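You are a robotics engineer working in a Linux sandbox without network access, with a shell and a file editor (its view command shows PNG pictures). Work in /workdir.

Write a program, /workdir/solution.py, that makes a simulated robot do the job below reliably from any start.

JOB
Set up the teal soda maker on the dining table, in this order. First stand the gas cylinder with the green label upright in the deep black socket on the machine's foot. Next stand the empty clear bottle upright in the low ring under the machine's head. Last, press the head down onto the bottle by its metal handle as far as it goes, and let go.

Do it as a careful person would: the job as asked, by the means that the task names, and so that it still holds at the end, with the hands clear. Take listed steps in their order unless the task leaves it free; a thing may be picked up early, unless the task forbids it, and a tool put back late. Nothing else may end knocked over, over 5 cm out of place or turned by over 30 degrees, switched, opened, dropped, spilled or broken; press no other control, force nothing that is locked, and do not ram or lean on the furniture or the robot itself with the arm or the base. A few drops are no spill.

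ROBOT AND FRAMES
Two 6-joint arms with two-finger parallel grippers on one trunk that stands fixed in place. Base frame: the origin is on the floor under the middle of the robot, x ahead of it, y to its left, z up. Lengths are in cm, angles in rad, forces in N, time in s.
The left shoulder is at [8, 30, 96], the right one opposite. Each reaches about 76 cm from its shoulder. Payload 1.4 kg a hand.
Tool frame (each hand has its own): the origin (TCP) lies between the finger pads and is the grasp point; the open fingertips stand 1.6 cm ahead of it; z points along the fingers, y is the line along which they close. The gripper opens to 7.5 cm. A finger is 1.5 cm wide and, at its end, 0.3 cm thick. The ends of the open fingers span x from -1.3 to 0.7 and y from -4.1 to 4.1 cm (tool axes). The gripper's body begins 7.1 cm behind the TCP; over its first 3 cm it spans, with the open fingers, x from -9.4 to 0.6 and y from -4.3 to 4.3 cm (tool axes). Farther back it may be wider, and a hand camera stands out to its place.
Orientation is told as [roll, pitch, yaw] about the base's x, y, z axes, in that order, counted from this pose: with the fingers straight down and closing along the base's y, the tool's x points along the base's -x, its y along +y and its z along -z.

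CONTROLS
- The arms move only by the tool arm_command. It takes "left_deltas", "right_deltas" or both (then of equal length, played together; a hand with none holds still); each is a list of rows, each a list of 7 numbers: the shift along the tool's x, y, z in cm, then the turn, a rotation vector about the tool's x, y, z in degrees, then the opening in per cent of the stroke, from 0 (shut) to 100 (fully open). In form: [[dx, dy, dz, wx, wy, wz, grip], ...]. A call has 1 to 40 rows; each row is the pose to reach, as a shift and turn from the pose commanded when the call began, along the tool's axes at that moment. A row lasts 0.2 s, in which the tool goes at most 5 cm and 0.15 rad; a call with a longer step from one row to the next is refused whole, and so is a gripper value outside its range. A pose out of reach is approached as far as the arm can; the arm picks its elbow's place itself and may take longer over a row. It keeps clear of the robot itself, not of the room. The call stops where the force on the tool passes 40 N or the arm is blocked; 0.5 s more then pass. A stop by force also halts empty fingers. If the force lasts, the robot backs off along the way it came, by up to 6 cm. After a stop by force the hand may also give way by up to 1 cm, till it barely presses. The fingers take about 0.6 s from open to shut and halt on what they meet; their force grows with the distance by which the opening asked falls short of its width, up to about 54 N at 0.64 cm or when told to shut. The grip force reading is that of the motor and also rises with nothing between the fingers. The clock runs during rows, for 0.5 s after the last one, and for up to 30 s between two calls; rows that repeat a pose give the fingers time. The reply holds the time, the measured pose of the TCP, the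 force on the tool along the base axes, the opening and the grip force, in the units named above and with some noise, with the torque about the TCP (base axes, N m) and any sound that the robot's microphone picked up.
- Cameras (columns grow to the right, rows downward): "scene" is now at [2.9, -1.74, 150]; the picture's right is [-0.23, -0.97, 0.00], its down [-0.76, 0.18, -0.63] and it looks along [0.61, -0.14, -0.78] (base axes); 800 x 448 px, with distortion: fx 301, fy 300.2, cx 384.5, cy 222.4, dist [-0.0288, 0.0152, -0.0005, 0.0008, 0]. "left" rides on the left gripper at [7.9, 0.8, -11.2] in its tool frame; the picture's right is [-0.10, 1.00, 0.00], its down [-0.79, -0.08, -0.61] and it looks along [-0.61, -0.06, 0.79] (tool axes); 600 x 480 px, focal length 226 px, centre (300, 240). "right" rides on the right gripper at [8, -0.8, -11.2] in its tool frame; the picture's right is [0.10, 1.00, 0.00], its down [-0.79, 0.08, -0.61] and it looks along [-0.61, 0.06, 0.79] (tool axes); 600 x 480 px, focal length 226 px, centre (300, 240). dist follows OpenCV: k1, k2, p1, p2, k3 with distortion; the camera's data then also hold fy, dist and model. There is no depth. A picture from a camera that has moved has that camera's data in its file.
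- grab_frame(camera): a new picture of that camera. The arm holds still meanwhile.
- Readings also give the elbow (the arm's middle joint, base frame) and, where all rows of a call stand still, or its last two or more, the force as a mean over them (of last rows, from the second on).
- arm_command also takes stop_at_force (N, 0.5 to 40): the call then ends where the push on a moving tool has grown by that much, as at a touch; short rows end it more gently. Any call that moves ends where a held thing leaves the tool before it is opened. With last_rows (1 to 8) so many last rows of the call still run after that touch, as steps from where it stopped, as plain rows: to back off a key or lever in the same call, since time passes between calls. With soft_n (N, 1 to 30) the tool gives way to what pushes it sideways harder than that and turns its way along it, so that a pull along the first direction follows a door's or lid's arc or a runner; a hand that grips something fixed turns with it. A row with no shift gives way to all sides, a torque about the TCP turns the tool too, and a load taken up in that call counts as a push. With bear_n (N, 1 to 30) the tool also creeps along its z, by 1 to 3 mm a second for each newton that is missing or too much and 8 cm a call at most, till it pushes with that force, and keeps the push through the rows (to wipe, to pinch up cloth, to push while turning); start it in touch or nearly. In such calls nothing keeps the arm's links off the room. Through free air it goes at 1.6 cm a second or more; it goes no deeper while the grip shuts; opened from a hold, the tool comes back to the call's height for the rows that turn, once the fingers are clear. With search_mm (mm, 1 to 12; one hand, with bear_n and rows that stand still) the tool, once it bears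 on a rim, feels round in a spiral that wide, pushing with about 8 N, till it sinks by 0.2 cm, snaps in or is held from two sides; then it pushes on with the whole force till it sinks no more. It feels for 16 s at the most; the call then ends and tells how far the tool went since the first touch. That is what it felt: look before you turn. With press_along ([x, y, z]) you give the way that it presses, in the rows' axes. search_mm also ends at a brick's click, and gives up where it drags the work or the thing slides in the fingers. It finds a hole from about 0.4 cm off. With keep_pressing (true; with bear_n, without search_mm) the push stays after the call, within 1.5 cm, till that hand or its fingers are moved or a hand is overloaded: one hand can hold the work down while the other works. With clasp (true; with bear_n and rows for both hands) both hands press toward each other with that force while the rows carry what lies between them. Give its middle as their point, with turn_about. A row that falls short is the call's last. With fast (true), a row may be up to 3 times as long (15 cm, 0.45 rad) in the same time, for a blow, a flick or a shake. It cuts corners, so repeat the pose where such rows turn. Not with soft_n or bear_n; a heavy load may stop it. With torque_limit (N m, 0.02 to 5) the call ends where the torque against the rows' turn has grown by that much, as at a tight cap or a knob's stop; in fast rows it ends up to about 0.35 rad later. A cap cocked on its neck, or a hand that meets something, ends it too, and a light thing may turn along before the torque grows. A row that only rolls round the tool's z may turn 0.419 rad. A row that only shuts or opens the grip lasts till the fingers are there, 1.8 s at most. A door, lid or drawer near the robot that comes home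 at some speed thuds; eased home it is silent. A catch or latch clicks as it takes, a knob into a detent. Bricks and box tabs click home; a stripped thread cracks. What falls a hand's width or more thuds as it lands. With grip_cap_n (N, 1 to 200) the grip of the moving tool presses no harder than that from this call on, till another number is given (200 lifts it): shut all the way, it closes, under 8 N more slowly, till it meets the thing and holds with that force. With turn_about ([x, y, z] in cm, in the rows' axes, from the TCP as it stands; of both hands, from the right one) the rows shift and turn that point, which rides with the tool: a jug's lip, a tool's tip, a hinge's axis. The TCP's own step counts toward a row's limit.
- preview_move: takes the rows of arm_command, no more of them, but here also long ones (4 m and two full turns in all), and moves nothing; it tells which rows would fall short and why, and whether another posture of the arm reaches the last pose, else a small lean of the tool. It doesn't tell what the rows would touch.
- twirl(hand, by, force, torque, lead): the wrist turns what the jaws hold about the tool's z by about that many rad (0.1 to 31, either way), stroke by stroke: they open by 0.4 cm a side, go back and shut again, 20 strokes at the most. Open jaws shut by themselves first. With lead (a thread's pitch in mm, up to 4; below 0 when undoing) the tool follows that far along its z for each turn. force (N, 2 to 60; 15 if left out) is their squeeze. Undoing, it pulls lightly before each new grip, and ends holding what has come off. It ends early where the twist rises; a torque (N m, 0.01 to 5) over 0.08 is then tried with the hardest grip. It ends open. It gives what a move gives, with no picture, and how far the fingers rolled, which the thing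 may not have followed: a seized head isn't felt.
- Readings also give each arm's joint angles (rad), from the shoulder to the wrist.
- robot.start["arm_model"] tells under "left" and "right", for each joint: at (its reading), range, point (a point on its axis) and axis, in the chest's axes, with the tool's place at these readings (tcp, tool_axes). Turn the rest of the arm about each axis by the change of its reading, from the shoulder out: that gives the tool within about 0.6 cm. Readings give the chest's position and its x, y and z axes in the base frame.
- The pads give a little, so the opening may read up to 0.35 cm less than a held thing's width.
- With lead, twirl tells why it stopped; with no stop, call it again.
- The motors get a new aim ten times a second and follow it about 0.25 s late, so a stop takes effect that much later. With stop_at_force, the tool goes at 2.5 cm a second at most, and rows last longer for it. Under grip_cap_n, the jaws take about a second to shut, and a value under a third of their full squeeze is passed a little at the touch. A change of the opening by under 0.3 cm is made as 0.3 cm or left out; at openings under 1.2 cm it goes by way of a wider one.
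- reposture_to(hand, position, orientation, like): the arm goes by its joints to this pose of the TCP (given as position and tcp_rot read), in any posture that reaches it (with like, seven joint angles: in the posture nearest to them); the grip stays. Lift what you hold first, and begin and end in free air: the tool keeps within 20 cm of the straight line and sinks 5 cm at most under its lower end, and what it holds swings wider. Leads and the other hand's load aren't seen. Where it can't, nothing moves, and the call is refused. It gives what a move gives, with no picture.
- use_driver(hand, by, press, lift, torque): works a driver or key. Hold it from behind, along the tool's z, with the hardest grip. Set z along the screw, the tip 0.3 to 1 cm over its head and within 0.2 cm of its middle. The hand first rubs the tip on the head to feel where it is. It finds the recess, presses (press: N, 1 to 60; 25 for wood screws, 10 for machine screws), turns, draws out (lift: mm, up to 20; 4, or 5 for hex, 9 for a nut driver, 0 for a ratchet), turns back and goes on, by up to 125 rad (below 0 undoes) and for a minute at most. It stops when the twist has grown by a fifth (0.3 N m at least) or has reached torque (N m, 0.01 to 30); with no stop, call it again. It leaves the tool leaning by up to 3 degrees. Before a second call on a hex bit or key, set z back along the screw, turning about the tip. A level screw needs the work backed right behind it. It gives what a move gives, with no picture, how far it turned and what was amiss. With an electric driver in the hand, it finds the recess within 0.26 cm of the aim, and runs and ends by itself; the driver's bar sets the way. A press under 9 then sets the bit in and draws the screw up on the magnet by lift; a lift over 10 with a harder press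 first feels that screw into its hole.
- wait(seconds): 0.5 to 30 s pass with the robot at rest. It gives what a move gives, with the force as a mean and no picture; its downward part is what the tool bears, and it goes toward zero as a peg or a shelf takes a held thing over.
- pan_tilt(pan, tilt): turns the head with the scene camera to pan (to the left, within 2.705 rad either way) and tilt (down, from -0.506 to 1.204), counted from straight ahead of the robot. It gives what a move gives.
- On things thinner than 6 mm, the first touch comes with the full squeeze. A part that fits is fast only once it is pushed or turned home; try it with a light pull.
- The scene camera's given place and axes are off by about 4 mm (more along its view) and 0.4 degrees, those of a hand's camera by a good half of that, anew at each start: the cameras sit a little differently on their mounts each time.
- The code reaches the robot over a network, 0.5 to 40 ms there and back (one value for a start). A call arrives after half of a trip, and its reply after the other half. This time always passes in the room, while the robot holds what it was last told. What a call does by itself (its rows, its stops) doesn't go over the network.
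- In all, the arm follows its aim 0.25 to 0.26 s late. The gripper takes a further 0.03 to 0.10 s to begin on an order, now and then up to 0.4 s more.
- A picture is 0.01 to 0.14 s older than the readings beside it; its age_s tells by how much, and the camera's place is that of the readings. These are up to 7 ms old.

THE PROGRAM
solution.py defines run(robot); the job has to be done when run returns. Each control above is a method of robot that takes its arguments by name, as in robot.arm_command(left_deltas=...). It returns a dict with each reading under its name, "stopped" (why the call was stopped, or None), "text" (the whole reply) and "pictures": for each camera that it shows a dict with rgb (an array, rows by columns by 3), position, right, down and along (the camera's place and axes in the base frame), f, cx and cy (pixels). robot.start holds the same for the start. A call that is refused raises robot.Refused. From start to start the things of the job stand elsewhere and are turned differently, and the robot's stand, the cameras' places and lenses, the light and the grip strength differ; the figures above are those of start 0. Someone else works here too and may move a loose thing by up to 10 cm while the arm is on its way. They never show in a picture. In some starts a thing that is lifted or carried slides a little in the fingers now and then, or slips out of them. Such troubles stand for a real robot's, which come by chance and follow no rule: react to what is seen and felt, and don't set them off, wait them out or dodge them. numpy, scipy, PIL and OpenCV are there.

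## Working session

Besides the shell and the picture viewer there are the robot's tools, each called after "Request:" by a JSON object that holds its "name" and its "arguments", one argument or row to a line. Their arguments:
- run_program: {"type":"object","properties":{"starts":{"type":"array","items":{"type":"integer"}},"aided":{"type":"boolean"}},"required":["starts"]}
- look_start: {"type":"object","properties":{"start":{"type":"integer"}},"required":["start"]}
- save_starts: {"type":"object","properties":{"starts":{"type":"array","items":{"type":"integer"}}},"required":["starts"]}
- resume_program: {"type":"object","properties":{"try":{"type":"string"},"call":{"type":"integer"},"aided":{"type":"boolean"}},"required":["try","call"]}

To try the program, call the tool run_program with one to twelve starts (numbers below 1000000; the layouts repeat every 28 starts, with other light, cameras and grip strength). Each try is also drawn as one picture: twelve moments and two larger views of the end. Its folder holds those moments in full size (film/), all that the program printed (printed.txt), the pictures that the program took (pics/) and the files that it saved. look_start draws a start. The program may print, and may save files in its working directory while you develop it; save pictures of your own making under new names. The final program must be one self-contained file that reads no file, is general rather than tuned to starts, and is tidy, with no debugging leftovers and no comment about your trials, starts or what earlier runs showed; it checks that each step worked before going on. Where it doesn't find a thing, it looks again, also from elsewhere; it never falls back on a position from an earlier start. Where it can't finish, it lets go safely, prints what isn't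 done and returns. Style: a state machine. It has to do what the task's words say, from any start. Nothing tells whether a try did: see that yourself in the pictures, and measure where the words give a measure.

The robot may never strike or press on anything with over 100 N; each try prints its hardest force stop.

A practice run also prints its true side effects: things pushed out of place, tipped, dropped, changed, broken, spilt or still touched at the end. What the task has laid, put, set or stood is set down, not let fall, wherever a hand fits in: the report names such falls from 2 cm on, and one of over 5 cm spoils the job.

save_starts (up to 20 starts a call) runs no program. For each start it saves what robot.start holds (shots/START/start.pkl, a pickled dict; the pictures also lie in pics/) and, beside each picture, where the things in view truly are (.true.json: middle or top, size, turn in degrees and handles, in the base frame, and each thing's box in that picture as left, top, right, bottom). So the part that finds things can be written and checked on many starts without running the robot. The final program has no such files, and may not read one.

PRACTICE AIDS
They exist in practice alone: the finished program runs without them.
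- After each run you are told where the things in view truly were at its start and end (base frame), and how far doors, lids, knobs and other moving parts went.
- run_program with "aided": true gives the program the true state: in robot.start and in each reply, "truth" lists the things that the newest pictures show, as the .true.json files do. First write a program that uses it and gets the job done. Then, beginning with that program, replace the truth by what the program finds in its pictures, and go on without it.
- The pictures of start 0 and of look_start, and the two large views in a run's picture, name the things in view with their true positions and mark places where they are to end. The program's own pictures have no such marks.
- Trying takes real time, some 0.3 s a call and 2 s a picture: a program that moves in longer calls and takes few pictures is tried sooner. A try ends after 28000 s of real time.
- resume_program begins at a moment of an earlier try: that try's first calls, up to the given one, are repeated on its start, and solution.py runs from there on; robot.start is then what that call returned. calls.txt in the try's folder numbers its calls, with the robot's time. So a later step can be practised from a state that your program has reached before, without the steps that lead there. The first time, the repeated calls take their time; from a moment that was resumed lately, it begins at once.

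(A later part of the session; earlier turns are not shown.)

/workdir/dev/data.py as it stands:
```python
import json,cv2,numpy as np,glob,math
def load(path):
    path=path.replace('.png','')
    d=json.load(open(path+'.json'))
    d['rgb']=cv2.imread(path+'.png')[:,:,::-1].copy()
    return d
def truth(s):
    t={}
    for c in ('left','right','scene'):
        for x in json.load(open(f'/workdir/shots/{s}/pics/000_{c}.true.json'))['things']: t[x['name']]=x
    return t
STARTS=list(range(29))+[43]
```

```bash
cd /workdir/dev && cat p1*.py p2*.py
```

```text
"""Sets up the soda maker: gas cylinder into its socket, bottle into its ring, head down.

The outlines of the machine, the cylinder and the bottle are fitted to the pictures. One
Kalman filter holds their poses together with the errors of the arms and cameras. A state
machine (Job) chooses the next step from what is seen and checks each step afterwards.
Lengths are in cm, angles in rad, forces in N.
"""
import collections
import itertools
import math

import cv2
import numpy as np
from scipy.spatial.transform import Rotation

DEG = math.pi / 180
UP = np.array([0.0, 0.0, 1.0])
SIDES = ("left", "right")


class Setback(Exception):
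    """A step did not work as planned."""


# ------------------------------------------------------------------ geometry

FINGERS_DOWN = np.diag([-1.0, 1.0, -1.0])
FINGERS_AHEAD = np.array([[0.0, 0.0, 1.0], [0.0, 1.0, 0.0], [-1.0, 0.0, 0.0]])


def norm(v):
    return np.linalg.norm(v, axis=-1)


def unit(v):
    return v / (norm(v)[..., None] + 1e-12)


def dot(a, b):
    return (a * b).sum(-1)


def wrap(angle):
    return (angle + math.pi) % (2 * math.pi) - math.pi


def compass(heading):
    """Level unit vector(s) along a heading."""
    return np.stack([np.cos(heading), np.sin(heading), np.zeros_like(heading)], -1)


def rot(vector):
    return cv2.Rodrigues(np.array(vector, float))[0]


def frame(origin=(0, 0, 0), axes=np.eye(3)):
    T = np.eye(4)
    T[:3, :3], T[:3, 3] = axes, origin
    return T


def inverse(T):
    return frame(-T[:3, :3].T @ T[:3, 3], T[:3, :3].T)


def apply(T, points):
    return np.asarray(points) @ T[:3, :3].T + T[:3, 3]


def from_twist(twist):
    """Frame of a shift and a rotation vector."""
    return frame(twist[:3], rot(twist[3:]))


def to_twist(T):
    return np.r_[T[:3, 3], Rotation.from_matrix(T[:3, :3]).as_rotvec()]


def pose_axes(poses):
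    """Tool axes of hand poses. A pose is (x, y, z, heading, roll, dip of the fingers)."""
    return Rotation.from_euler("ZXY", poses[..., 3:]).as_matrix() @ FINGERS_AHEAD


def from_pose(pose):
    return frame(pose[:3], pose_axes(pose))


def pose_angles(axes):
    return Rotation.from_matrix(axes @ FINGERS_AHEAD.T).as_euler("ZXY")


def to_pose(T):
    return np.r_[T[:3, 3], pose_angles(T[:3, :3])]


def shifted(pose, shift):
    return np.concatenate([pose[..., :3] + shift, pose[..., 3:]], -1)


def backed(pose, distance):
    """The pose drawn back level, against its heading."""
    return shifted(pose, -distance * compass(pose[..., 3]))


def pose_gap(a, b):
    """Distance between poses, with turns counted as travel of the wrist."""
    return norm((a - b) * [1, 1, 1, 20, 20, 20])


def line(a, b, step):
    """Poses from just after a up to b."""
    return a + np.linspace(0, 1, int(pose_gap(a, b) / step) + 2)[1:, None] * (b - a)


def plan_distance(points, low, high, radius):
    """Distance from a box with rounded corners, as seen from above (below 0: inside)."""
    dx, dy = (np.maximum(low[i] - points[..., i], points[..., i] - high[i]) + radius
              for i in (0, 1))
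    return corner_distance(dx, dy) - radius


def box_distance(points, low, high, radius):
    return corner_distance(plan_distance(points, low, high, radius),
                           np.maximum(low[2] - points[..., 2], points[..., 2] - high[2]))


def corner_distance(a, b):
    return np.where((a > 0) & (b > 0), np.sqrt(a * a + b * b), np.maximum(a, b))


# ---------------------------------------------------------------- kinematics

HUB = {"left": np.array([6.0, 30.0, 96.0]), "right": np.array([6.0, -30.0, 96.0])}
SHOULDER_OUT, UPPER_ARM, WRIST_LINK = 2.0, 26.4, 7.4
FOREARM, STRAIGHT_ELBOW = math.hypot(24.5, 6.0), math.atan2(6.0, 24.5)
WRIST_TO_TCP = np.array([4.4, 0.0, 16.63])
JOINT_LOW = np.array([-2.58, -1.535, 0.035, -1.535, -1.535, -2.059])
JOINT_HIGH = np.array([2.58, 2.059, 3.054, 1.535, 1.535, 2.059])
JOINT_STIFFNESS = np.array([8000.0, 8000.0, 8000.0, 900.0, 900.0, 900.0])


def arm_points(side, q):
    """Shoulder, elbow and the two wrist joints, for one set of joint angles or many."""
    out = compass(q[..., 0])
    points = [HUB[side] + SHOULDER_OUT * out]
    for length, lean in ((UPPER_ARM, q[..., 1]),
                         (FOREARM, q[..., 1] + q[..., 2] - STRAIGHT_ELBOW),
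                         (WRIST_LINK, q[..., 1] + q[..., 2] + q[..., 3])):
        points.append(points[-1] + length * (np.sin(lean)[..., None] * out
                                             + np.cos(lean)[..., None] * UP))
    return np.stack(points, -2)


def forward(side, q):
    axes = (rot([0, 0, q[0]]) @ rot([0, q[1] + q[2] + q[3] - math.pi / 2, 0])
            @ rot([0, 0, q[4]]) @ rot([q[5], 0, 0]) @ FINGERS_AHEAD)
    return frame(arm_points(side, q)[3] + axes @ WRIST_TO_TCP, axes)


def joints_for(side, position, axes):
    """Joint angles for tool poses, and the reach left over (below 0: out of reach)."""
    wrist = position - axes @ WRIST_TO_TCP - HUB[side]
    yaw = np.arctan2(wrist[..., 1], wrist[..., 0])
    out, across = compass(yaw), compass(yaw + math.pi / 2)
    pitch = np.arctan2(-axes[..., 2, 2], dot(out, axes[..., 2]))
    swing = np.arcsin(np.clip(dot(across, axes[..., 2]), -1, 1))
    roll = np.arctan2(dot(across, axes[..., 0]), dot(across, axes[..., 1]))
    r = dot(wrist, out) - SHOULDER_OUT - WRIST_LINK * np.cos(pitch)
    z = wrist[..., 2] + WRIST_LINK * np.sin(pitch)
    span = np.hypot(r, z)
    bend = np.arccos(np.clip((span ** 2 - UPPER_ARM ** 2 - FOREARM ** 2)
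                             / (2 * UPPER_ARM * FOREARM), -1, 1))
    shoulder = np.arctan2(r, z) - np.arctan2(FOREARM * np.sin(bend),
                                             UPPER_ARM + FOREARM * np.cos(bend))
    elbow = bend + STRAIGHT_ELBOW
    q = np.stack([yaw, shoulder, elbow, pitch + math.pi / 2 - shoulder - elbow, swing, roll], -1)
    return q, UPPER_ARM + FOREARM - span


def jacobian(side, q, position, axes):
    """For each joint, the TCP's shift and the tool's turn that one radian of it makes."""
    points = arm_points(side, q)
    across = compass(q[..., 0] + math.pi / 2)
    swing = np.cross(unit(points[..., 3, :] - points[..., 2, :]), across)
    hinges = np.stack([0 * across + UP, across, across, across, swing, axes[..., 2]], -2)
    levers = position[..., None, :] - points[..., [0, 0, 1, 2, 3, 3], :]
    return np.concatenate([np.cross(hinges, levers), hinges], -1)


def jacobian_at(side, q):
    T = forward(side, q)
    return jacobian(side, q, T[:3, 3], T[:3, :3])


def sag(motions):
    """How far each joint gives under one newton of weight at the TCP, from the Jacobian."""
    return -motions[..., 2] / JOINT_STIFFNESS


def read_tool(reply, side):
    axes = Rotation.from_euler("xyz", reply[side + "_tcp_rot"]).as_matrix() @ FINGERS_DOWN
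    return frame(reply[side + "_position"], axes)


# -------------------------------------------------------------------- shapes

TEAL_EDGE, BLACK_EDGE, LABEL_EDGE, LABEL_RIM, METAL_EDGE, CLEAR_EDGE = range(6)
FULL_OPENING = 7.5
FINGER_UNDERSIDE = 0.4


def hand_balls(opening):
    """Balls (x, y, z, radius) that fill the hand and its camera, in the tool frame."""
    finger = [(0, 0.1, 1.3, 0.3), (-0.3, 0.35, -0.3, 0.55), (-0.2, 0.8, -2.4, 0.85),
              (-0.3, 1.2, -4.6, 1.1), (-0.3, 1.2, -6.3, 1.1), (-2.6, 0.3, -2.2, 0.7),
              (-4.0, 0.8, -5.2, 1.3)]
    balls = [(x, s * (opening / 2 + y), z, r) for s in (-1, 1) for x, y, z, r in finger]
    balls += [(x, y, -8.6, 1.5) for x in (-0.8, -4.4, -8.0) for y in (-2.9, 0.0, 2.9)]
    balls += [(-4.4, 0, -12.0, 3.3), (-8.3, 0, -10.5, 2.2), (8.3, 0, -11.8, 2.6),
              (3.5, 0, -13.5, 1.4)]
    return np.array(balls)


def arm_balls(side, q, position, axes, opening):
    """Centres and radii of balls that fill an arm and its hand, for many poses at once."""
    shoulder, elbow, pitch, wrist = np.moveaxis(arm_points(side, q), -2, 0)
    across = compass(q[..., 0] + math.pi / 2)
    forearm = unit(pitch - elbow)
    knuckle = elbow + 5.8 * np.cross(forearm, across) + 1.4 * forearm
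    motor = wrist + 6.5 * np.cross(unit(wrist - pitch), across)
    links = [(wrist, 3.8), (motor, 3.9), (pitch, 4.2), (elbow, 5.5), (knuckle, 5.0)]
    links += [(knuckle + k * (pitch - knuckle), 3.4) for k in (0.25, 0.45, 0.63, 0.8)]
    links += [(shoulder + k * (elbow - shoulder), 3.8) for k in (0.4, 0.58, 0.76)]
    hand = hand_balls(opening)
    centres = np.concatenate([position[..., None, :] + hand[:, :3] @ np.swapaxes(axes, -1, -2),
                              np.stack([c for c, _ in links], -2)], -2)
    return centres, np.r_[hand[:, 3], [r for _, r in links]]


def hand_hulls(opening):
    """Corners of the convex parts that a hand's camera sees of its own hand."""
    finger = [(0.7, 0, 1.7), (-0.6, 0, 1.7), (0.7, 0.4, 1.7), (0.9, 2.6, -4.5), (0.9, 2.6, -7.1),
              (0.9, 0, -7.1), (-5.5, 0, -4.2), (-5.5, 2.3, -7.1)]
    hulls = [[(x, s * (opening / 2 + y), z) for x, y, z in finger] for s in (-1, 1)]
    hulls.append(list(itertools.product((1.7, -9.4), (-4.3, 4.3), (-7.1, -13.0))))
    return [np.array(h, float) for h in hulls]


def crease_outline(eye, points, tangents, face_a, face_b):
    """Outward normals of creases as seen from the eye, and which creases are an outline."""
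    normals = unit(np.cross(tangents, points - eye))
    normals *= np.sign(dot(normals, face_a + face_b))[:, None]
    return normals, dot(face_a, points - eye) * dot(face_b, points - eye) < 0


class Holder:
    """A round socket on the machine's foot.

    A vessel comes in `entry` above its floor. It leans outward by the last of the `leans`, so
    that its top passes the nozzle, and is let go at the least of them that leaves the hand room.
    """

    def __init__(self, x, inner, outer, depth, entry, leans):
        self.floor = np.array([x, 0.0, 2.2])
        self.inner, self.outer, self.depth = inner, outer, depth
        self.entry, self.leans = entry, np.array(leans) * DEG


SOCKET = Holder(-8.2, inner=3.4, outer=3.9, depth=2.3, entry=3.2, leans=[0])
RING = Holder(7.5, inner=4.5, outer=5.0, depth=0.75, entry=2.3, leans=[0, 3, 5, 7])


class Machine:
    """The soda maker. Its x runs from the socket to the ring, its y out of the open front."""

    name, edge = "machine", TEAL_EDGE
    FOOT = ((-13.52, -6.5, 0.45), (13.5, 6.58, 2.2), 0.8)
    FIXED = [FOOT, ((-2.9, -6.05, 1.0), (1.98, -0.05, 47.5), 0.82),
             ((-12.74, -6.06, 1.0), (12.37, -4.54, 26.38), 0.7)]
    HEAD = [((-11.42, 0.25, 40.9), (11.0, 3.27, 44.68), 0.6),
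            ((-10.85, -2.9, 40.9), (10.0, 1.2, 44.68), 0.5)]
    FITTINGS = [((-5.3, 3.0, 42.1), (4.3, 7.7, 43.5), 1.0),
                ((7.2, -0.3, 28.7), (7.8, 0.3, 41.0), 0.3),
                ((-10.0, -2.0, 40.0), (9.5, 2.5, 45.5), 2.0)]
    HANDLE_TOP = np.array([-0.5, 7.0, 43.5])
    NOZZLE_TIP, NOZZLE_RADIUS = np.array([7.5, 0.0, 28.95]), 0.28
    STROKE = 13.0

    def __init__(self):
        self.slide = 0.0

    def teal_boxes(self):
        return ([(np.array(a), np.array(b), r) for a, b, r in self.FIXED]
                + [(a - self.slide * UP, b - self.slide * UP, r) for a, b, r in self.HEAD])

    def boxes(self):
        """All solid parts, the handle first."""
        boxes = [(a - self.slide * UP, b - self.slide * UP, r) for a, b, r in self.FITTINGS]
        boxes += [(h.floor - [h.outer, h.outer, 0], h.floor + [h.outer, h.outer, h.depth], h.outer)
                  for h in (SOCKET, RING)]
        return boxes + self.teal_boxes()

    def distance(self, points):
        return np.min([box_distance(points, *box) for box in self.boxes()], 0)

    def first_hit(self, eye, points):
        """Where sight lines first meet the machine (1 is at the point), and if it is teal there."""
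        d = points - eye + 1e-9
        nearest = np.full(len(points), np.inf)
        for low, high, radius in self.teal_boxes():
            t0, t1 = (low + 0.3 * radius - eye) / d, (high - 0.3 * radius - eye) / d
            enter, leave = np.minimum(t0, t1).max(1), np.maximum(t0, t1).min(1)
            nearest = np.where((enter < leave) & (enter > 0), np.minimum(nearest, enter), nearest)
        teal = np.isfinite(nearest)
        for holder in (SOCKET, RING):
            t = (holder.floor[2] + np.linspace(0, holder.depth, 14) - eye[2]) / d[:, 2:]
            r = norm((eye - holder.floor)[:2] + t[..., None] * d[:, None, :2])
            t = np.where((r > holder.inner) & (r < holder.outer) & (t > 0), t, np.inf).min(1)
            teal &= nearest < t
            nearest = np.minimum(nearest, t)
        return nearest, teal

    def hides(self, eye, points):
        return self.first_hit(eye, points)[0] < 0.99

    def outline(self, eye, focal):
        """Points, outward normals and kinds of the edges that the eye sees."""
        parts = self.body_outline(eye, focal), self.nozzle_outline(eye, focal)
        return [np.concatenate(arrays) for arrays in zip(*parts)]

    def nozzle_outline(self, eye, focal):
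        tip = self.NOZZLE_TIP - self.slide * UP
        across = unit(np.cross(tip - eye, UP))
        heights = np.arange(0.5, 9, 0.8)
        normals = np.repeat([across, -across, unit(np.cross(tip - eye, across))],
                            [len(heights), len(heights), 4], 0)
        points = tip + np.r_[heights, heights, [0.1] * 4][:, None] * UP
        points += self.NOZZLE_RADIUS * normals
        seen = ~self.hides(eye, points) & (focal * self.NOZZLE_RADIUS > 2.2 * norm(points - eye))
        return points[seen], normals[seen], np.full(seen.sum(), CLEAR_EDGE)

    def body_outline(self, eye, focal):
        rows, e = [], np.eye(3)
        for low, high, radius in self.teal_boxes():
            middle, half = (low + high) / 2, (high - low) / 2 - radius
            for i, sa, sb in itertools.product(range(3), (-1, 1), (-1, 1)):
                a, b = sa * e[i - 1], sb * e[i - 2]
                rows += [(*(middle + half * (a + b + k * e[i])), *e[i], *a, *b, radius, TEAL_EDGE)
                         for k in np.linspace(-1, 1, int(half[i] * 2.6) + 3)[1:-1]]
        for holder, sa, sb in itertools.product((SOCKET, RING), (-1, 1), (-1, 1)):
            centre = holder.floor + (sb > 0) * holder.depth * UP
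            radius = holder.outer if sa > 0 else holder.inner
            rows += [(*(centre + radius * d), -d[1], d[0], 0, *(sa * d), *(sb * UP), 0, BLACK_EDGE)
                     for d in compass(np.arange(32) * math.pi / 16)]
        rows = np.array(rows)
        normals, seen = crease_outline(eye, *np.split(rows[:, :12], 4, 1))
        normals, rows = normals[seen], rows[seen]
        points, kinds = rows[:, :3] + normals * rows[:, 12:13], rows[:, 13].astype(int)
        beyond, on_teal = self.first_hit(
            eye, points + normals * (3 * norm(points - eye) / focal)[:, None])
        within, in_teal = self.first_hit(eye, points - 0.1 * normals)
        seen = np.where(kinds == TEAL_EDGE, np.isinf(beyond),
                        on_teal & (beyond > 0.95) & np.isfinite(within) & ~in_teal)
        return points[seen], normals[seen], kinds[seen]


class Vessel:
    """A thing that is round about its z axis, with its origin in the middle of its base."""

    def __init__(self, name, profile, edge, holder, grasp_height, loose, squeeze, weight,
                 label=None):
        self.name, self.edge, self.holder, self.label = name, edge, holder, label
        self.heights, self.radii = np.array(profile, float).T
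        self.height, self.radius = self.heights[-1], self.radii.max()
        self.grasp_height, self.loose = grasp_height, loose
        self.squeeze, self.weight = squeeze, weight
        self.grasp_width = 2 * self.radius_at(grasp_height)

    def radius_at(self, z):
        return np.interp(z, self.heights, self.radii, left=0, right=0)

    def opening_at(self, lean):
        """How far the fingers open to let it go. It is let go leaning only where room is short."""
        return self.grasp_width + 1.0 if lean else self.loose

    def balls(self):
        z = np.linspace(self.radius, self.height - self.radii[-1], 9)
        return z[:, None] * UP, np.minimum(self.radius_at(z), self.height - z)

    def distance(self, points):
        z = np.clip(points[..., 2], 0, self.height)
        side, end = norm(points[..., :2]) - self.radius_at(z), np.abs(points[..., 2] - z)
        return np.where(end > 0, np.hypot(np.maximum(side, 0), end), side)

    def crossed(self, eye, points, limit=np.inf):
        """Whether sight lines pass through the thing before `limit` times the point's distance."""
        d = unit(points - eye)
        t = (d @ (self.height / 2 * UP - eye))[:, None] + np.linspace(-13, 13, 80)
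        p = eye + t[..., None] * d[:, None]
        inside = norm(p[..., :2]) < self.radius_at(p[..., 2])
        return (inside & (t > 0) & (t < limit * norm(points - eye)[:, None])).any(1)

    def hides(self, eye, points):
        return self.crossed(eye, points, 1.0) & (self.edge != CLEAR_EDGE)

    def outline(self, eye, focal):
        """Points, outward normals and kinds of the edges that the eye sees."""
        slopes = np.diff(self.radii) / np.diff(self.heights)
        z = np.tile(np.arange(0.25, self.height, 0.4), 2)
        r, slope = self.radius_at(z), slopes[np.searchsorted(self.heights, z) - 1]
        cos = (r - slope * (z - eye[2])) / norm(eye[:2])
        out = compass(math.atan2(eye[1], eye[0])
                      + np.repeat([-1, 1], len(z) // 2) * np.arccos(np.clip(cos, -1, 1)))
        real = np.abs(cos) < 1
        points = [(r[:, None] * out + z[:, None] * UP)[real]]
        normals = [unit(out - slope[:, None] * UP)[real]]
        for i in (0, 1, len(self.heights) - 1):
            out = compass(np.arange(0, 2 * math.pi, 0.4 / self.radii[i]))
            faces = [0 * out - UP] + [unit(out - s * UP) for s in slopes] + [0 * out + UP]
            rim = self.radii[i] * out + self.heights[i] * UP
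            n, real = crease_outline(eye, rim, np.cross(UP, out), faces[i], faces[i + 1])
            points.append(rim[real])
            normals.append(n[real])
        points, normals = np.concatenate(points), np.concatenate(normals)
        outer = ~self.crossed(eye, points + 0.05 * normals)
        points, normals = points[outer], normals[outer]
        kinds = np.full(len(points), self.edge)
        if self.label:
            kinds[(points[:, 2] > self.label[0]) & (points[:, 2] < self.label[1])] = LABEL_EDGE
            out = compass(np.arange(0, 2 * math.pi, 0.12))
            for height, way in zip(self.label, (-1, 1)):
                rim = self.radius * out + height * UP
                facing = dot(out, unit(eye - rim)) > 0.3
                n = unit(np.cross(np.cross(UP, out), rim - eye))[facing]
                points = np.r_[points, rim[facing]]
                normals = np.r_[normals, n * np.sign(n[:, 2:] * way)]
                kinds = np.r_[kinds, np.full(len(n), LABEL_RIM)]
        return points, normals, kinds


CYLINDER = Vessel("gas cylinder", [(0, 2.8), (0.3, 3.0), (18.5, 3.0), (20.4, 2.6), (21.8, 1.85),
                                   (22.6, 0.9), (25.0, 0.9)],
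                  METAL_EDGE, SOCKET, grasp_height=16.0, loose=7.5, squeeze=200, weight=9.3,
                  label=(4.0, 16.0))
BOTTLE = Vessel("bottle", [(0, 3.5), (0.7, 3.88), (16.8, 3.88), (22.3, 1.81), (25.0, 1.81)],
                CLEAR_EDGE, RING, grasp_height=23.2, loose=6.0, squeeze=35, weight=1.3)
VESSELS = (CYLINDER, BOTTLE)
```

```bash
cd /workdir/dev && cat p3*.py hook.py; cat t3.py; cat ed.py; cat lg; cat build.sh
```

```text
# -------------------------------------------------------------------- vision

def tealness(rgb):
    return (rgb[..., 1] - rgb[..., 0]) / (rgb[..., 1] + rgb[..., 0] + 20)


def greenness(rgb):
    return (2 * rgb[..., 1] - rgb[..., 0] - rgb[..., 2]) / (rgb.sum(-1) + 30)


def coolness(rgb):
    return (rgb[..., 1] + rgb[..., 2] - 2 * rgb[..., 0]) / (rgb.sum(-1) + 30)


def ramp(value, low, high):
    return np.clip((value - low) / (high - low), 0, 1)


def sample(image, pixels):
    """The image's values at fractional pixels, given in an array of any shape."""
    flat = np.clip(pixels.reshape(-1, 2), -1e4, 1e4).astype(np.float32)
    grid = np.r_[flat, np.zeros((1000 - len(flat) % 1000, 2), np.float32)].reshape(-1, 1000, 2)
    values = cv2.remap(image, grid, None, cv2.INTER_LINEAR, borderMode=cv2.BORDER_REPLICATE)
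    tail = image.shape[2:]
    return values.reshape((-1,) + tail)[:len(flat)].reshape(pixels.shape[:-1] + tail)


class View:
    """A picture with its lens, its camera's frame as read, and a mask of its usable pixels."""

    def __init__(self, camera, picture):
        self.camera = camera
        self.rgb = cv2.GaussianBlur(np.asarray(picture["rgb"], np.float32), (0, 0), 0.7)
        u, _, vt = np.linalg.svd(np.array([picture[k] for k in ("right", "down", "along")]).T)
        self.read = frame(picture["position"], u @ vt)
        self.focal = np.array([picture["f"], picture.get("fy", picture["f"])])
        self.centre = np.array([picture["cx"], picture["cy"]]) - 0.5
        self.distortion = picture.get("dist")
        self.usable = np.zeros(self.rgb.shape[:2], np.float32)
        self.usable[3:-3, 3:-3] = 1

    def pixels(self, points):
        """Pixels of points that are given in the camera's frame."""
        p = np.where(points[..., 2:] > 1, points[..., :2] / np.maximum(points[..., 2:], 1), 5.0)
        if self.distortion is not None:
            k1, k2, p1, p2, k3 = self.distortion
            x, y, r2 = p[..., 0], p[..., 1], dot(p, p)
            gain = 1 + r2 * (k1 + r2 * (k2 + r2 * k3))
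            p = np.stack([x * gain + 2 * p1 * x * y + p2 * (r2 + 2 * x * x),
                          y * gain + p1 * (r2 + 2 * y * y) + 2 * p2 * x * y], -1)
        return p * self.focal + self.centre

    def without(self, bodies, margin):
        """The usable pixels, less convex bodies whose corners are given in the camera's frame."""
        mask = self.usable.copy()
        for corners in bodies:
            hull = cv2.convexHull(self.pixels(corners).astype(np.int32))
            cv2.fillConvexPoly(mask, hull, 0)
            cv2.polylines(mask, [hull], True, 0, 2 * margin)
        return mask

    def edge_candidates(self, pixels, normals, kinds, span):
        """Offsets and strengths (0 to 1) of the fitting edges along each normal."""
        steps = np.arange(-span - 4, span + 5.0)
        line = pixels[:, None] + steps[:, None] * normals[:, None]
        tangents = (normals[:, ::-1] * [-1, 1])[:, None]
        strips = np.array([sample(self.rgb, line + k * tangents) for k in (-3, -1.5, 0, 1.5, 3)])
        mean = strips.mean(0)

        def at(k):
            return mean[:, 4 + k:len(steps) - 4 + k]

        inner, outer = (at(-2) + at(-3) + at(-4)) / 3, (at(2) + at(3)) / 2
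        change = at(1) - at(-1)
        size = norm(change)
        slant = norm(strips[3] + strips[4] - strips[0] - strips[1])[:, 4:-4] / 4.5
        aligned = size ** 2 / (size ** 2 + (8 if span < 10 else 3) * slant ** 2 + 1e-6)
        green = ramp(greenness(inner) - greenness(outer), 0.04, 0.15)
        teal = ramp(tealness(inner) + greenness(inner) - tealness(outer) - greenness(outer),
                    0.01, 0.09)
        by_kind = {
            TEAL_EDGE: (0.25 + 0.75 * teal) * size / (size + 12),
            BLACK_EDGE: (change[..., 1] > 0) * size / (size + 10),
            LABEL_EDGE: (0.45 + 0.55 * green) * size / (size + 8),
            LABEL_RIM: green * size / (size + 8),
            METAL_EDGE: 0.7 * size / (size + 12),
            CLEAR_EDGE: ((0.55 + 0.45 * ramp(coolness(inner) - coolness(outer), 0.0, 0.06))
                         * size / (size + 6)),
        }
        strength = np.choose(kinds[:, None], [by_kind[k] for k in sorted(by_kind)])
        strength *= aligned * (sample(self.usable, line[:, 4:-4]) > 0.99)
        before, here, after = size[:, :-2], size[:, 1:-1], size[:, 2:]
        strength = strength[:, 1:-1] * ((here > before) & (here >= after))
        offsets = steps[5:-5] + np.clip(
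            0.5 * (before - after) / np.minimum(before - 2 * here + after, -1e-6), -0.5, 0.5)
        best = np.argsort(-strength, 1)[:, :3 + span // 4]
        return np.take_along_axis(offsets, best, 1), np.take_along_axis(strength, best, 1)


class Fit:
    """The pose of a shape in one picture, as a twist from its expected frame in the camera.

    Two further unknowns widen the outline, in pixels and in cm. `support` tells how well the
    `count` visible outline points lie on edges of the picture.
    """

    TRUST = 0.5

    def __init__(self, view, shape, expected, spread, hidden, rng):
        self.view, self.shape, self.expected, self.hidden = view, shape, expected, hidden
        fringe = np.clip(norm(expected[:3, 3]) / 25, 0.6, 1.8) if shape.edge == CLEAR_EDGE else 0.35
        prior = np.diag(np.square([0] * 6 + [fringe, 0.04]))
        prior[:6, :6] = spread
        self.stiffness = np.linalg.inv(prior)
        self.twist, self.spread = np.zeros(8), prior
        self.support, self.count, self.score = 0.0, 0, 0.0
        tries = rng.standard_normal((120, 8)) @ np.linalg.cholesky(prior).T
        tries *= np.linspace(0, 1.6, len(tries))[:, None]
        for scale, most in ((1.0, 44), (0.15, 8), (0.0, 4)):
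            if not self.improve(scale * tries[::1 if scale == 1 else 6], most):
                break

    def visible_outline(self):
        """Pixels, normals and kinds of the outline, and its motion with the unknowns."""
        T = self.expected @ from_twist(self.twist[:6])
        eye = inverse(T)[:3, 3]
        points, normals, kinds = self.shape.outline(eye, self.view.focal[0])
        pixels = self.view.pixels(apply(T, points))
        seen = (sample(self.view.usable, pixels) > 0.99) & ~self.hidden(apply(T, points))
        points, normals, kinds, pixels = points[seen], normals[seen], kinds[seen], pixels[seen]
        tangents = unit(np.cross(normals, points - eye))
        along, out = (100 * (self.view.pixels(apply(T, points + d / 100)) - pixels)
                      for d in (tangents, normals))
        out -= unit(along) * dot(unit(along), out)[:, None]
        scale = norm(out)[:, None]
        motion = np.c_[scale * normals, scale * np.cross(points, normals), scale ** 0, scale]
        return pixels, unit(out), kinds, motion

    def improve(self, tries, most):
        """Lets each try climb to the nearest match with the edges and blends the best ones."""
        pixels, normals, kinds, motion = self.visible_outline()
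        self.count, self.support = len(pixels), 0.0
        if self.count < 12:
            return False
        span = int(np.clip(2.6 * np.percentile((tries @ motion.T).std(0), 80) + 4, 4, most))
        offsets, strengths = self.view.edge_candidates(pixels, normals, kinds, span)
        finest = 0.8 + 0.035 * motion[:, 7]
        for blur in np.geomspace(max(span / 4, 1), 0.7, 14):
            width = np.maximum(blur, finest)
            miss = offsets - (tries @ motion.T)[..., None]
            match = strengths * np.exp(-0.5 * (miss / width[:, None]) ** 2)
            miss = np.take_along_axis(miss, match.argmax(2)[..., None], 2)[..., 0]
            match = match.max(2)
            weights = self.TRUST * match / width ** 2
            normal = (weights[:, None] * motion.T) @ motion + self.stiffness
            pull = (weights * miss) @ motion - (self.twist + tries) @ self.stiffness
            tries = tries + np.linalg.solve(normal, pull[..., None])[..., 0]
        ends = self.twist + tries
        scores = self.TRUST * match.sum(1) - 0.5 * dot(ends @ self.stiffness, ends)
        best = scores.argmax()
        odds = np.exp(scores - scores[best])
        apart = ends - ends[best]
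        self.twist = ends[best]
        self.spread = np.linalg.inv(normal[best]) + (odds * apart.T) @ apart / odds.sum()
        self.support, self.score = match[best].mean(), scores[best]
        return True


def best_apart(scores, places, count, distance):
    """Indices of the highest scores whose places lie some way apart."""
    scores, chosen = scores.copy(), []
    for _ in range(count):
        chosen.append(scores.argmax())
        scores[norm(places - places[chosen[-1]]) < distance] = -np.inf
    return chosen


def table_grid(step, height):
    x, y = np.meshgrid(np.arange(14, 100, step), np.arange(-65, 66, step))
    return np.c_[x.ravel(), y.ravel(), np.full(x.size, height)]


def machine_guesses(view, camera, machine, table):
    """Frames on the table at which the machine would cover the most teal of the picture."""
    teal = cv2.GaussianBlur(tealness(view.rgb) * (greenness(view.rgb) > 0.04), (0, 0), 2.5)
    teal = (teal - cv2.GaussianBlur(teal, (0, 0), 40)) * view.usable
    inside = np.array([(x, y, 1.5) for x in (-12, -4, 4, 12) for y in (-5, 5)]
                      + [(x, -5.3, z) for x in (-11, -6, 6, 11) for z in (9, 17, 25)]
                      + [(-0.5, -3, z) for z in (12, 22, 30, 35, 40, 46)]
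                      + [(x, y, 43 - machine.slide) for x in (-10, -5, 4, 9) for y in (-1.5, 2)])
    places, headings = table_grid(1.5, table), np.arange(-180, 180, 7.5) * DEG
    to_camera = inverse(camera)
    scores = np.array([
        sample(teal, view.pixels(apply(to_camera, places[:, None] + inside @ rot(h * UP).T)))
        .mean(1) for h in headings])
    poses = np.concatenate([np.c_[places, np.tile(12 * compass(h), (len(places), 1))]
                            for h in headings])
    return [frame(poses[i, :3], rot(headings[i // len(places)] * UP))
            for i in best_apart(scores.ravel(), poses, 5, 5.0)]


def vessel_guesses(view, camera, vessel, table, lying, mask):
    """Frames on the table at which the vessel's colour stands out from what is beside it."""
    colour = cv2.GaussianBlur((greenness if vessel.label else coolness)(view.rgb), (0, 0), 1.5)
    heights = np.array([4.5, 5.5, 14, 15] if vessel.label else [1, 4, 7, 10, 13, 16, 19])
    places = table_grid(1.5 if lying else 1.0, table + lying * vessel.radius)
    stances = ([rot(h * DEG * UP) @ rot([0, math.pi / 2, 0]) for h in range(0, 360, 12)]
               if lying else [np.eye(3)])
    to_camera, scores = inverse(camera), []
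    for axes in stances:
        middle = places[:, None] + heights[:, None] * axes[:, 2]
        aside = unit(np.cross(middle - camera[:3, 3], axes[:, 2]))
        aside *= vessel.radius_at(heights)[:, None]
        pixels = [view.pixels(apply(to_camera, middle + k * aside)) for k in (-1.4, -.5, .5, 1.4)]
        a, b, c, d = (sample(colour, p) for p in pixels)
        step = np.clip(np.minimum(b - a, c - d), -0.1, 0.4 if vessel.label else 0.2)
        scores.append((step * sample(mask, pixels[1]) * sample(mask, pixels[2])).mean(1))
    ends = np.concatenate([np.c_[places, places + 10 * axes[:, 2]] for axes in stances])
    return [frame(ends[i, :3], stances[i // len(places)])
            for i in best_apart(np.ravel(scores), ends, 10 if lying else 6, 5.0)]




# ======== development hook (not in the final file)
import pickle, time, traceback, os
_Job = Job
def run(robot):
    np.set_printoptions(precision=2, suppress=True, linewidth=220)
    L = open('log.txt', 'w'); snaps = []; moves = []; S = dict(n=0, truth={}, pic=0, t=0, states=[], state='')
    def log(*a): print(*a, file=L); L.flush()
    def note(r):
        S['fresh'] = {t['name']: t for t in r.get('truth') or []}; S['truth'].update(S['fresh'])
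        S['t'] = r.get('time_s', S['t'])
    def extra():
        tm = S['truth'].get('soda maker')
        if not tm: return ''
        if S['state'] == 'press': return S['fresh'].get('soda maker head', {}).get('now'), S['fresh'].get('soda maker', {}).get('centre')
        t = job.errand and S['fresh'].get(NAME[job.errand.vessel.name])
        return 'T %s %s' % (apply(inverse(frame([*tm['centre'][:2], 88.5], rot((tm['yaw'] - 180) * DEG * UP))), t['centre']).round(1), t.get('tilt')) if t else ''
    class R:
        start = robot.start; Refused = robot.Refused
        def __getattr__(self, k):
            def f(**kw):
                r = getattr(robot, k)(**kw); S['n'] += 1; note(r)
                if k == 'grab_frame': S['pic'] = S['n']
                if r.get('stopped'): log('  !!', S['n'], r['stopped'], r['text'][-300:])
                elif k == 'arm_command' and any(w in r['text'] for w in ('sound', 'heard', 'short', 'reach')): log('  ??', S['n'], [l for l in r['text'].split('\n') if not l.startswith(('left_', 'right_', 'chest', 'head p', 'time_s'))])
                if k == 'arm_command':
                    s = 'left' if 'left_deltas' in kw else 'right'; a = job.arms[s]; T = read_tool(r, s); q = joints_for(s, T[:3, 3], T[:3, :3])[0]
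                    moves.append(dict(n=S['n'], side=s, wanted=a.wanted, q=q, trim=a.trim, cmd=joints_for(s, a.command[:3, 3], a.command[:3, :3])[0], bearing=a.bearing, state=S['state'], width=r[s + '_grip_width'], F=r[s + '_contact_force']))
                    log('    m', S['n'], s[0], len(kw[s + '_deltas']), T[:3, 3].round(1), 'err', T[:3, 3] - forward(s, a.wanted)[:3, 3], 'lag', ((a.wanted - q) / DEG).round(1), 'b%.1f' % a.bearing, 'w', r[s + '_grip_width'], 'Fz', r[s + '_contact_force'][2], extra())
                return r
            return f
    note(robot.start)
    job = _Job(R()); w = job.world
    NAME = {'machine': 'soda maker', 'gas cylinder': 'gas cylinder', 'bottle': 'soda bottle'}
    oa, of = w.follow, w.search
    def report(tag, view, thing):
        if not w.knows(thing): return log('  ', tag, thing.name, 'unknown')
        M = w.frame_of(w.machine); out = []; tm = S['truth'].get('soda maker')
        if tm: Mt = frame([*tm['centre'][:2], 76], rot((tm['yaw'] - 180) * DEG * UP))
        if thing is w.machine:
            out = [M[:3, 3], '%.1f' % (math.atan2(M[1, 0], M[0, 0]) / DEG)]
            if view.camera in SIDES: out += ['zero', w.x[w.part[view.camera, 'zero']] / DEG, 'base', w.x[w.part[view.camera, 'base']][:3]]
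        else:
            T = inverse(M) @ w.frame_of(thing); out = [getattr(w.parent[thing], 'name', w.parent[thing]), T[:3, 3], 'tilt', T[:2, 2] / DEG]; t = S['fresh'].get(NAME[thing.name])
            if w.parent[thing] in SIDES: out += ['grip', inverse(w.in_hand(thing))[:3, 3]]
            if t and tm: out += ['ERR', apply(T, 12.5 * UP) - apply(inverse(Mt), t['centre']), 'true tilt', t.get('tilt')]
        log('  ', tag, S['pic'], view.camera, thing.name[:3], *out)
    def follow(view, thing, *a, **k):
        snap = dict(x=w.x.copy(), P=w.P.astype(np.float64), things={t.name: (getattr(w.parent[t], 'name', w.parent[t]), w.mount[t], w.pivot[t]) for t in w.parent}, joints=dict(w.joints), opening=dict(w.opening), read=dict(w.read), load=dict(w.load), give=dict(w.give), slide=w.machine.slide, pic=S['pic'], camera=view.camera, thing=thing.name, args=a, truth=dict(S['truth']), fresh=list(S['fresh']), state=S['state'])
        f = oa(view, thing, *a, **k); snap.update(support=f.support, count=f.count, good=f.good); snaps.append(snap)
        report('%s %.2f/%d d%.1f' % ('fit' if f.good else 'BAD', f.support, f.count, math.sqrt(f.twist[:6] @ np.linalg.solve(f.before, f.twist[:6]))), view, thing); return f
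    def search(view, thing, *a, **k):
        r = of(view, thing, *a, **k); report('search', view, thing); return r
    w.follow, w.search = follow, search
    def wrap_state(name):
        f = getattr(job, name)
        def g():
            S['state'] = name; S['states'].append(name); e = job.errand
            log('==', name, 'call', S['n'], 't', S['t'], *((e.side, e.vessel.name, 'dip', round(e.dip / DEG), e.spot) if name == 'approach' else (round(job.heading / DEG), round(job.lean / DEG)) if name == 'set_down' else ()))
            try: return f()
            except Exception as ex: log('  XX', repr(ex)); raise
        g.__name__ = name; setattr(job, name, g)
    for name in 'begin survey choose approach grasp lift carry set_down let_go reach_handle press check_head recover check_seat give_up stand_up'.split():
        if hasattr(job, name): wrap_state(name)
    t0 = time.process_time()
    try: job.run()
    except Exception: print(traceback.format_exc()[-900:])
    print('calls', S['n'], 'cpu %.0f' % (time.process_time() - t0), 'grasps', S['states'].count('lift'), 'slide %.1f' % w.machine.slide)
    pickle.dump(dict(snaps=snaps, moves=moves), open('log.pkl', 'wb'))
# planner test on true layouts
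from dbg import *
from data import truth,STARTS
from mont import mont
import pickle,time,sys
np.set_printoptions(precision=1,suppress=True,linewidth=200)
ims=[]
for s in [int(a) for a in sys.argv[1:]] or range(28):
    d=pickle.load(open(f'../shots/{s}/start.pkl','rb'))
    class R: start=d; Refused=KeyError
    j=Job(R); t0=time.time(); j.begin(); w=j.world; M=w.frame_of(w.machine); mh=math.atan2(M[1,0],M[0,0])
    v=w.view('scene',d['pictures']['scene']); im=overlay(v,[])
    for p in v.pixels(apply(inverse(w.camera(v)),j.spots)): cv2.circle(im,(int(p[0]),int(p[1])),2,(0,255,0),-1)
    ims.append(im)
    print(s,len(j.spots),'%.1f'%(time.time()-t0),[round(w.doubt_of(x),2) for x in SIDES],apply(inverse(M),w.stand_of(BOTTLE))[:2])
    for k in range(6):
        t0=time.time()
        try: st=j.choose()
        except Setback as e: print('   ',e); break
        if st==j.reach_handle:
            for side in SIDES:
                r,_,p=j.press_pose(side); print('    press',side,round(r,1),None if p is None else (apply(inverse(M),p[:3]),(p[3:]-[mh,0,0])/DEG))
            break
        e=j.errand; g=j.grip_pose(); out=[]
        for l in e.vessel.holder.leans if e.spot is None else [0.]:
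            R_=Room(w,e.side,w.standing(but=e.vessel),e.vessel.opening_at(l),other_arm=False); r,p=R_.best_grips(e.vessel,j.target[None],e.dip,l); out.append((r[0],l,p[0]))
        r,l,p=min(out,key=lambda o:o[0]); el=lambda p:round(joints_for(e.side,p[:3],pose_axes(p))[0][2]/DEG)
        print('   ',e.side,e.vessel.name,'dip',round(e.dip/DEG),apply(inverse(M),j.target)[:2],'pick hd',round((g[3]-mh)/DEG),'el',el(g),'place hd',round((p[3]-mh)/DEG),'el',el(R_.leaned(p,j.target,l)),'lean',round(l/DEG),'risk %.1f'%r,'%.1fs'%(time.time()-t0))
        w.put(e.vessel,frame(j.target),NUDGE)
mont(ims[:4],2,'/tmp/m.png')
def ed(f,*pairs):
    s=open('/workdir/dev/'+f).read()
    for a,b in zip(pairs[::2],pairs[1::2]):
        if isinstance(a,tuple):
            i=s.index(a[0]); j=s.index(a[1],i); s=s[:i]+b+s[j:]
        else:
            assert s.count(a)==1,(f,s.count(a),a); s=s.replace(a,b)
    open('/workdir/dev/'+f,'w').write(s)
#!/bin/sh
# lg run from to : compact log between calls
awk -v a=$2 -v b=$3 '{if($1=="m")n=$2; else if($1=="==")n=$4; else if($1=="fit"||$1=="BAD")n=$4; if(n>=a&&n<=b)print}' /workdir/runs/$1/log.txt | sed 's/  */ /g; s/\[ /[/g; s/ \]/]/g; s/ zero .*//; s/true tilt/tt/' | if [ -z "$4" ]; then sed 's/ lag \[[^]]*\]//'; else cat; fi | cut -c1-200
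cd /workdir/dev && cat p[0-9]_*.py > sol.py
case "$1" in dev) cat sol.py hook.py > ../solution.py;; final) cp sol.py ../solution.py;; esac
```

```bash
cd /workdir/dev && grep -nE 'XX|==|BAD|search' ../runs/013_start17/log.txt | sed 's/  */ /g' | cut -c1-190 | head -90
```

```text
1:== begin call 0 t 0.0
2: search 0 scene mac [58.01 1.8 76.03] 0.2
3: search 0 scene gas table [ 19.02 -13.99 0. ] tilt [0. 0.] ERR [0.12 0.01 0. ] true tilt 0
4: search 0 scene bot table [-27.75 -9.94 0. ] tilt [0. 0.] ERR [ 0.25 -0.04 0. ] true tilt 0
6: BAD 0.00/0 d0.0 0 left gas table [ 19. -13.99 0. ] tilt [0. 0.] ERR [0.1 0.01 0. ] true tilt 0
7: BAD 0.00/0 d0.0 0 left bot table [-27.76 -9.94 0. ] tilt [0. 0.] ERR [ 0.24 -0.04 0. ] true tilt 0
9: BAD 0.00/0 d0.0 0 right gas table [ 19. -13.98 0. ] tilt [0. 0.] ERR [0.1 0.02 0. ] true tilt 0
11:== survey call 0 t 0.0
15:== choose call 3 t 6.4
16:== approach call 3 t 6.4 left bottle dip 15 [49.63 21.73 76. ]
23:== grasp call 9 t 24.6
38:== lift call 23 t 40.3
43:== carry call 27 t 44.1
62:== set_down call 43 t 62.0 -11 0
70:== let_go call 50 t 71.0
78:== survey call 57 t 82.8
82:== choose call 60 t 84.9
83:== approach call 60 t 84.9 right gas cylinder dip 15 None
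89:== grasp call 65 t 95.1
90: BAD 0.81/20 d1.1 67 right mac [57.28 1.81 76.15] 0.3 zero [ 0.72 -0.13 -0.02 -1.23 -0. 0.13] base [-0.56 -0.06 0.05]
94: BAD 0.79/18 d1.1 71 right mac [57.28 1.81 76.14] 0.3 zero [ 0.95 -0.23 0.05 -1.13 -0.13 0.36] base [-0.57 -0.16 0.08]
97: BAD 0.69/15 d0.9 74 right mac [57.28 1.81 76.14] 0.3 zero [ 0.96 -0.28 0.1 -1.08 -0.15 0.38] base [-0.54 -0.16 0.07]
103:== lift call 78 t 109.4
108: BAD 0.76/17 d0.8 84 right mac [57.28 1.81 76.14] 0.3 zero [ 1.01 -0.29 0.1 -1.07 -0.17 0.46] base [-0.55 -0.18 0.08]
110:== carry call 84 t 115.9
122: XX Setback('the gas cylinder left the right hand')
123:== recover call 88 t 121.9
129:== survey call 92 t 130.9
133:== choose call 95 t 132.9
134:== approach call 95 t 132.9 right gas cylinder dip 15 None
140:== grasp call 100 t 143.0
141: BAD 0.84/20 d1.0 102 right mac [57.24 1.79 76.14] 0.3 zero [ 0.96 -0.27 0.09 -1.12 -0.27 0.51] base [-0.64 -0.05 0.14]
144: BAD 0.84/19 d1.0 105 right mac [57.25 1.79 76.14] 0.3 zero [ 1. -0.25 0.11 -1.17 -0.28 0.54] base [-0.67 -0.06 0.15]
147: BAD 0.76/17 d1.3 108 right mac [57.25 1.79 76.14] 0.3 zero [ 0.99 -0.28 0.14 -1.15 -0.28 0.53] base [-0.66 -0.06 0.15]
153:== lift call 112 t 156.0
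162: XX Setback('the gas cylinder left the right hand')
163:== recover call 114 t 159.4
169:== survey call 118 t 168.0
173:== choose call 121 t 170.1
174:== approach call 121 t 170.1 right gas cylinder dip 15 None
180:== grasp call 126 t 180.5
181: BAD 0.80/22 d0.8 128 right mac [57.26 1.8 76.13] 0.4 zero [ 0.95 -0.23 0.14 -1.18 -0.33 0.57] base [-0.66 -0.01 0.18]
184: BAD 0.85/20 d0.9 131 right mac [57.27 1.79 76.12] 0.4 zero [ 0.95 -0.2 0.2 -1.24 -0.31 0.56] base [-0.69 -0.01 0.22]
187: BAD 0.62/17 d0.8 134 right mac [57.27 1.79 76.12] 0.4 zero [ 0.96 -0.2 0.21 -1.25 -0.32 0.58] base [-0.69 -0.02 0.22]
193:== lift call 138 t 193.5
198: BAD 0.70/20 d0.9 144 right mac [57.27 1.79 76.12] 0.4 zero [ 0.97 -0.23 0.28 -1.29 -0.33 0.58] base [-0.67 -0.01 0.22]
200:== carry call 144 t 200.0
237: XX Setback('the gas cylinder left the right hand')
238:== recover call 172 t 232.9
244:== survey call 176 t 240.9
246: BAD 0.18/168 d0.4 179 scene gas table [-18.1 -5.28 -0.01] tilt [-0.08 -0.05] ERR [ 1.98 0. -0.01] true tilt 0
247: search gas cylinder unknown
250: search gas cylinder unknown
253: search gas cylinder unknown
256: search gas cylinder unknown
259: search 190 left gas table [-20.09 -5.38 -0.04] tilt [-0.06 -0.1 ] ERR [-0.01 -0.1 -0.04] true tilt 0
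261:== choose call 190 t 255.2
262:== approach call 190 t 255.2 left bottle dip 15 [58.63 21.77 76. ]
268:== grasp call 195 t 265.1
281:== lift call 207 t 279.1
286:== carry call 211 t 282.8
288: BAD 0.32/165 d0.9 213 scene gas table [-20.07 -5.24 -0.06] tilt [-0.08 -0.07] ERR [ 0.01 0.04 -0.06] true tilt 0
289: search gas cylinder unknown
291: XX Setback('something is no longer where it was')
292:== recover call 213 t 284.1
295:== survey call 215 t 286.1
297: search gas cylinder unknown
300: search gas cylinder unknown
303: search gas cylinder unknown
306: search gas cylinder unknown
309: search 229 right gas table [-19.93 -5.13 -0.06] tilt [-0.08 -0.08] ERR [ 0.15 0.15 -0.06] true tilt 0
311:== choose call 229 t 300.6
312:== lift call 229 t 300.6
317:== carry call 233 t 305.1
319: BAD 0.30/165 d0.7 235 scene gas table [-19.95 -5.13 -0.06] tilt [-0.08 -0.1 ] ERR [ 0.14 0.14 -0.06] true tilt 0
320: search gas cylinder unknown
322: XX Setback('something is no longer where it was')
323:== recover call 235 t 306.4
326:== survey call 237 t 308.4
328: search gas cylinder unknown
331: search gas cylinder unknown
334: search gas cylinder unknown
337: search gas cylinder unknown
340: search 251 right gas table [-19.97 -5.23 -0.06] tilt [-0.08 -0.11] ERR [ 0.11 0.05 -0.06] true tilt 0
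342:== choose call 251 t 322.9
343:== lift call 251 t 322.9
348:== carry call 255 t 327.4
350: BAD 0.31/165 d0.5 257 scene gas table [-19.96 -5.22 -0.06] tilt [-0.08 -0.11] ERR [ 0.13 0.06 -0.06] true tilt 0
351: search gas cylinder unknown
353: XX Setback('something is no longer where it was')
```

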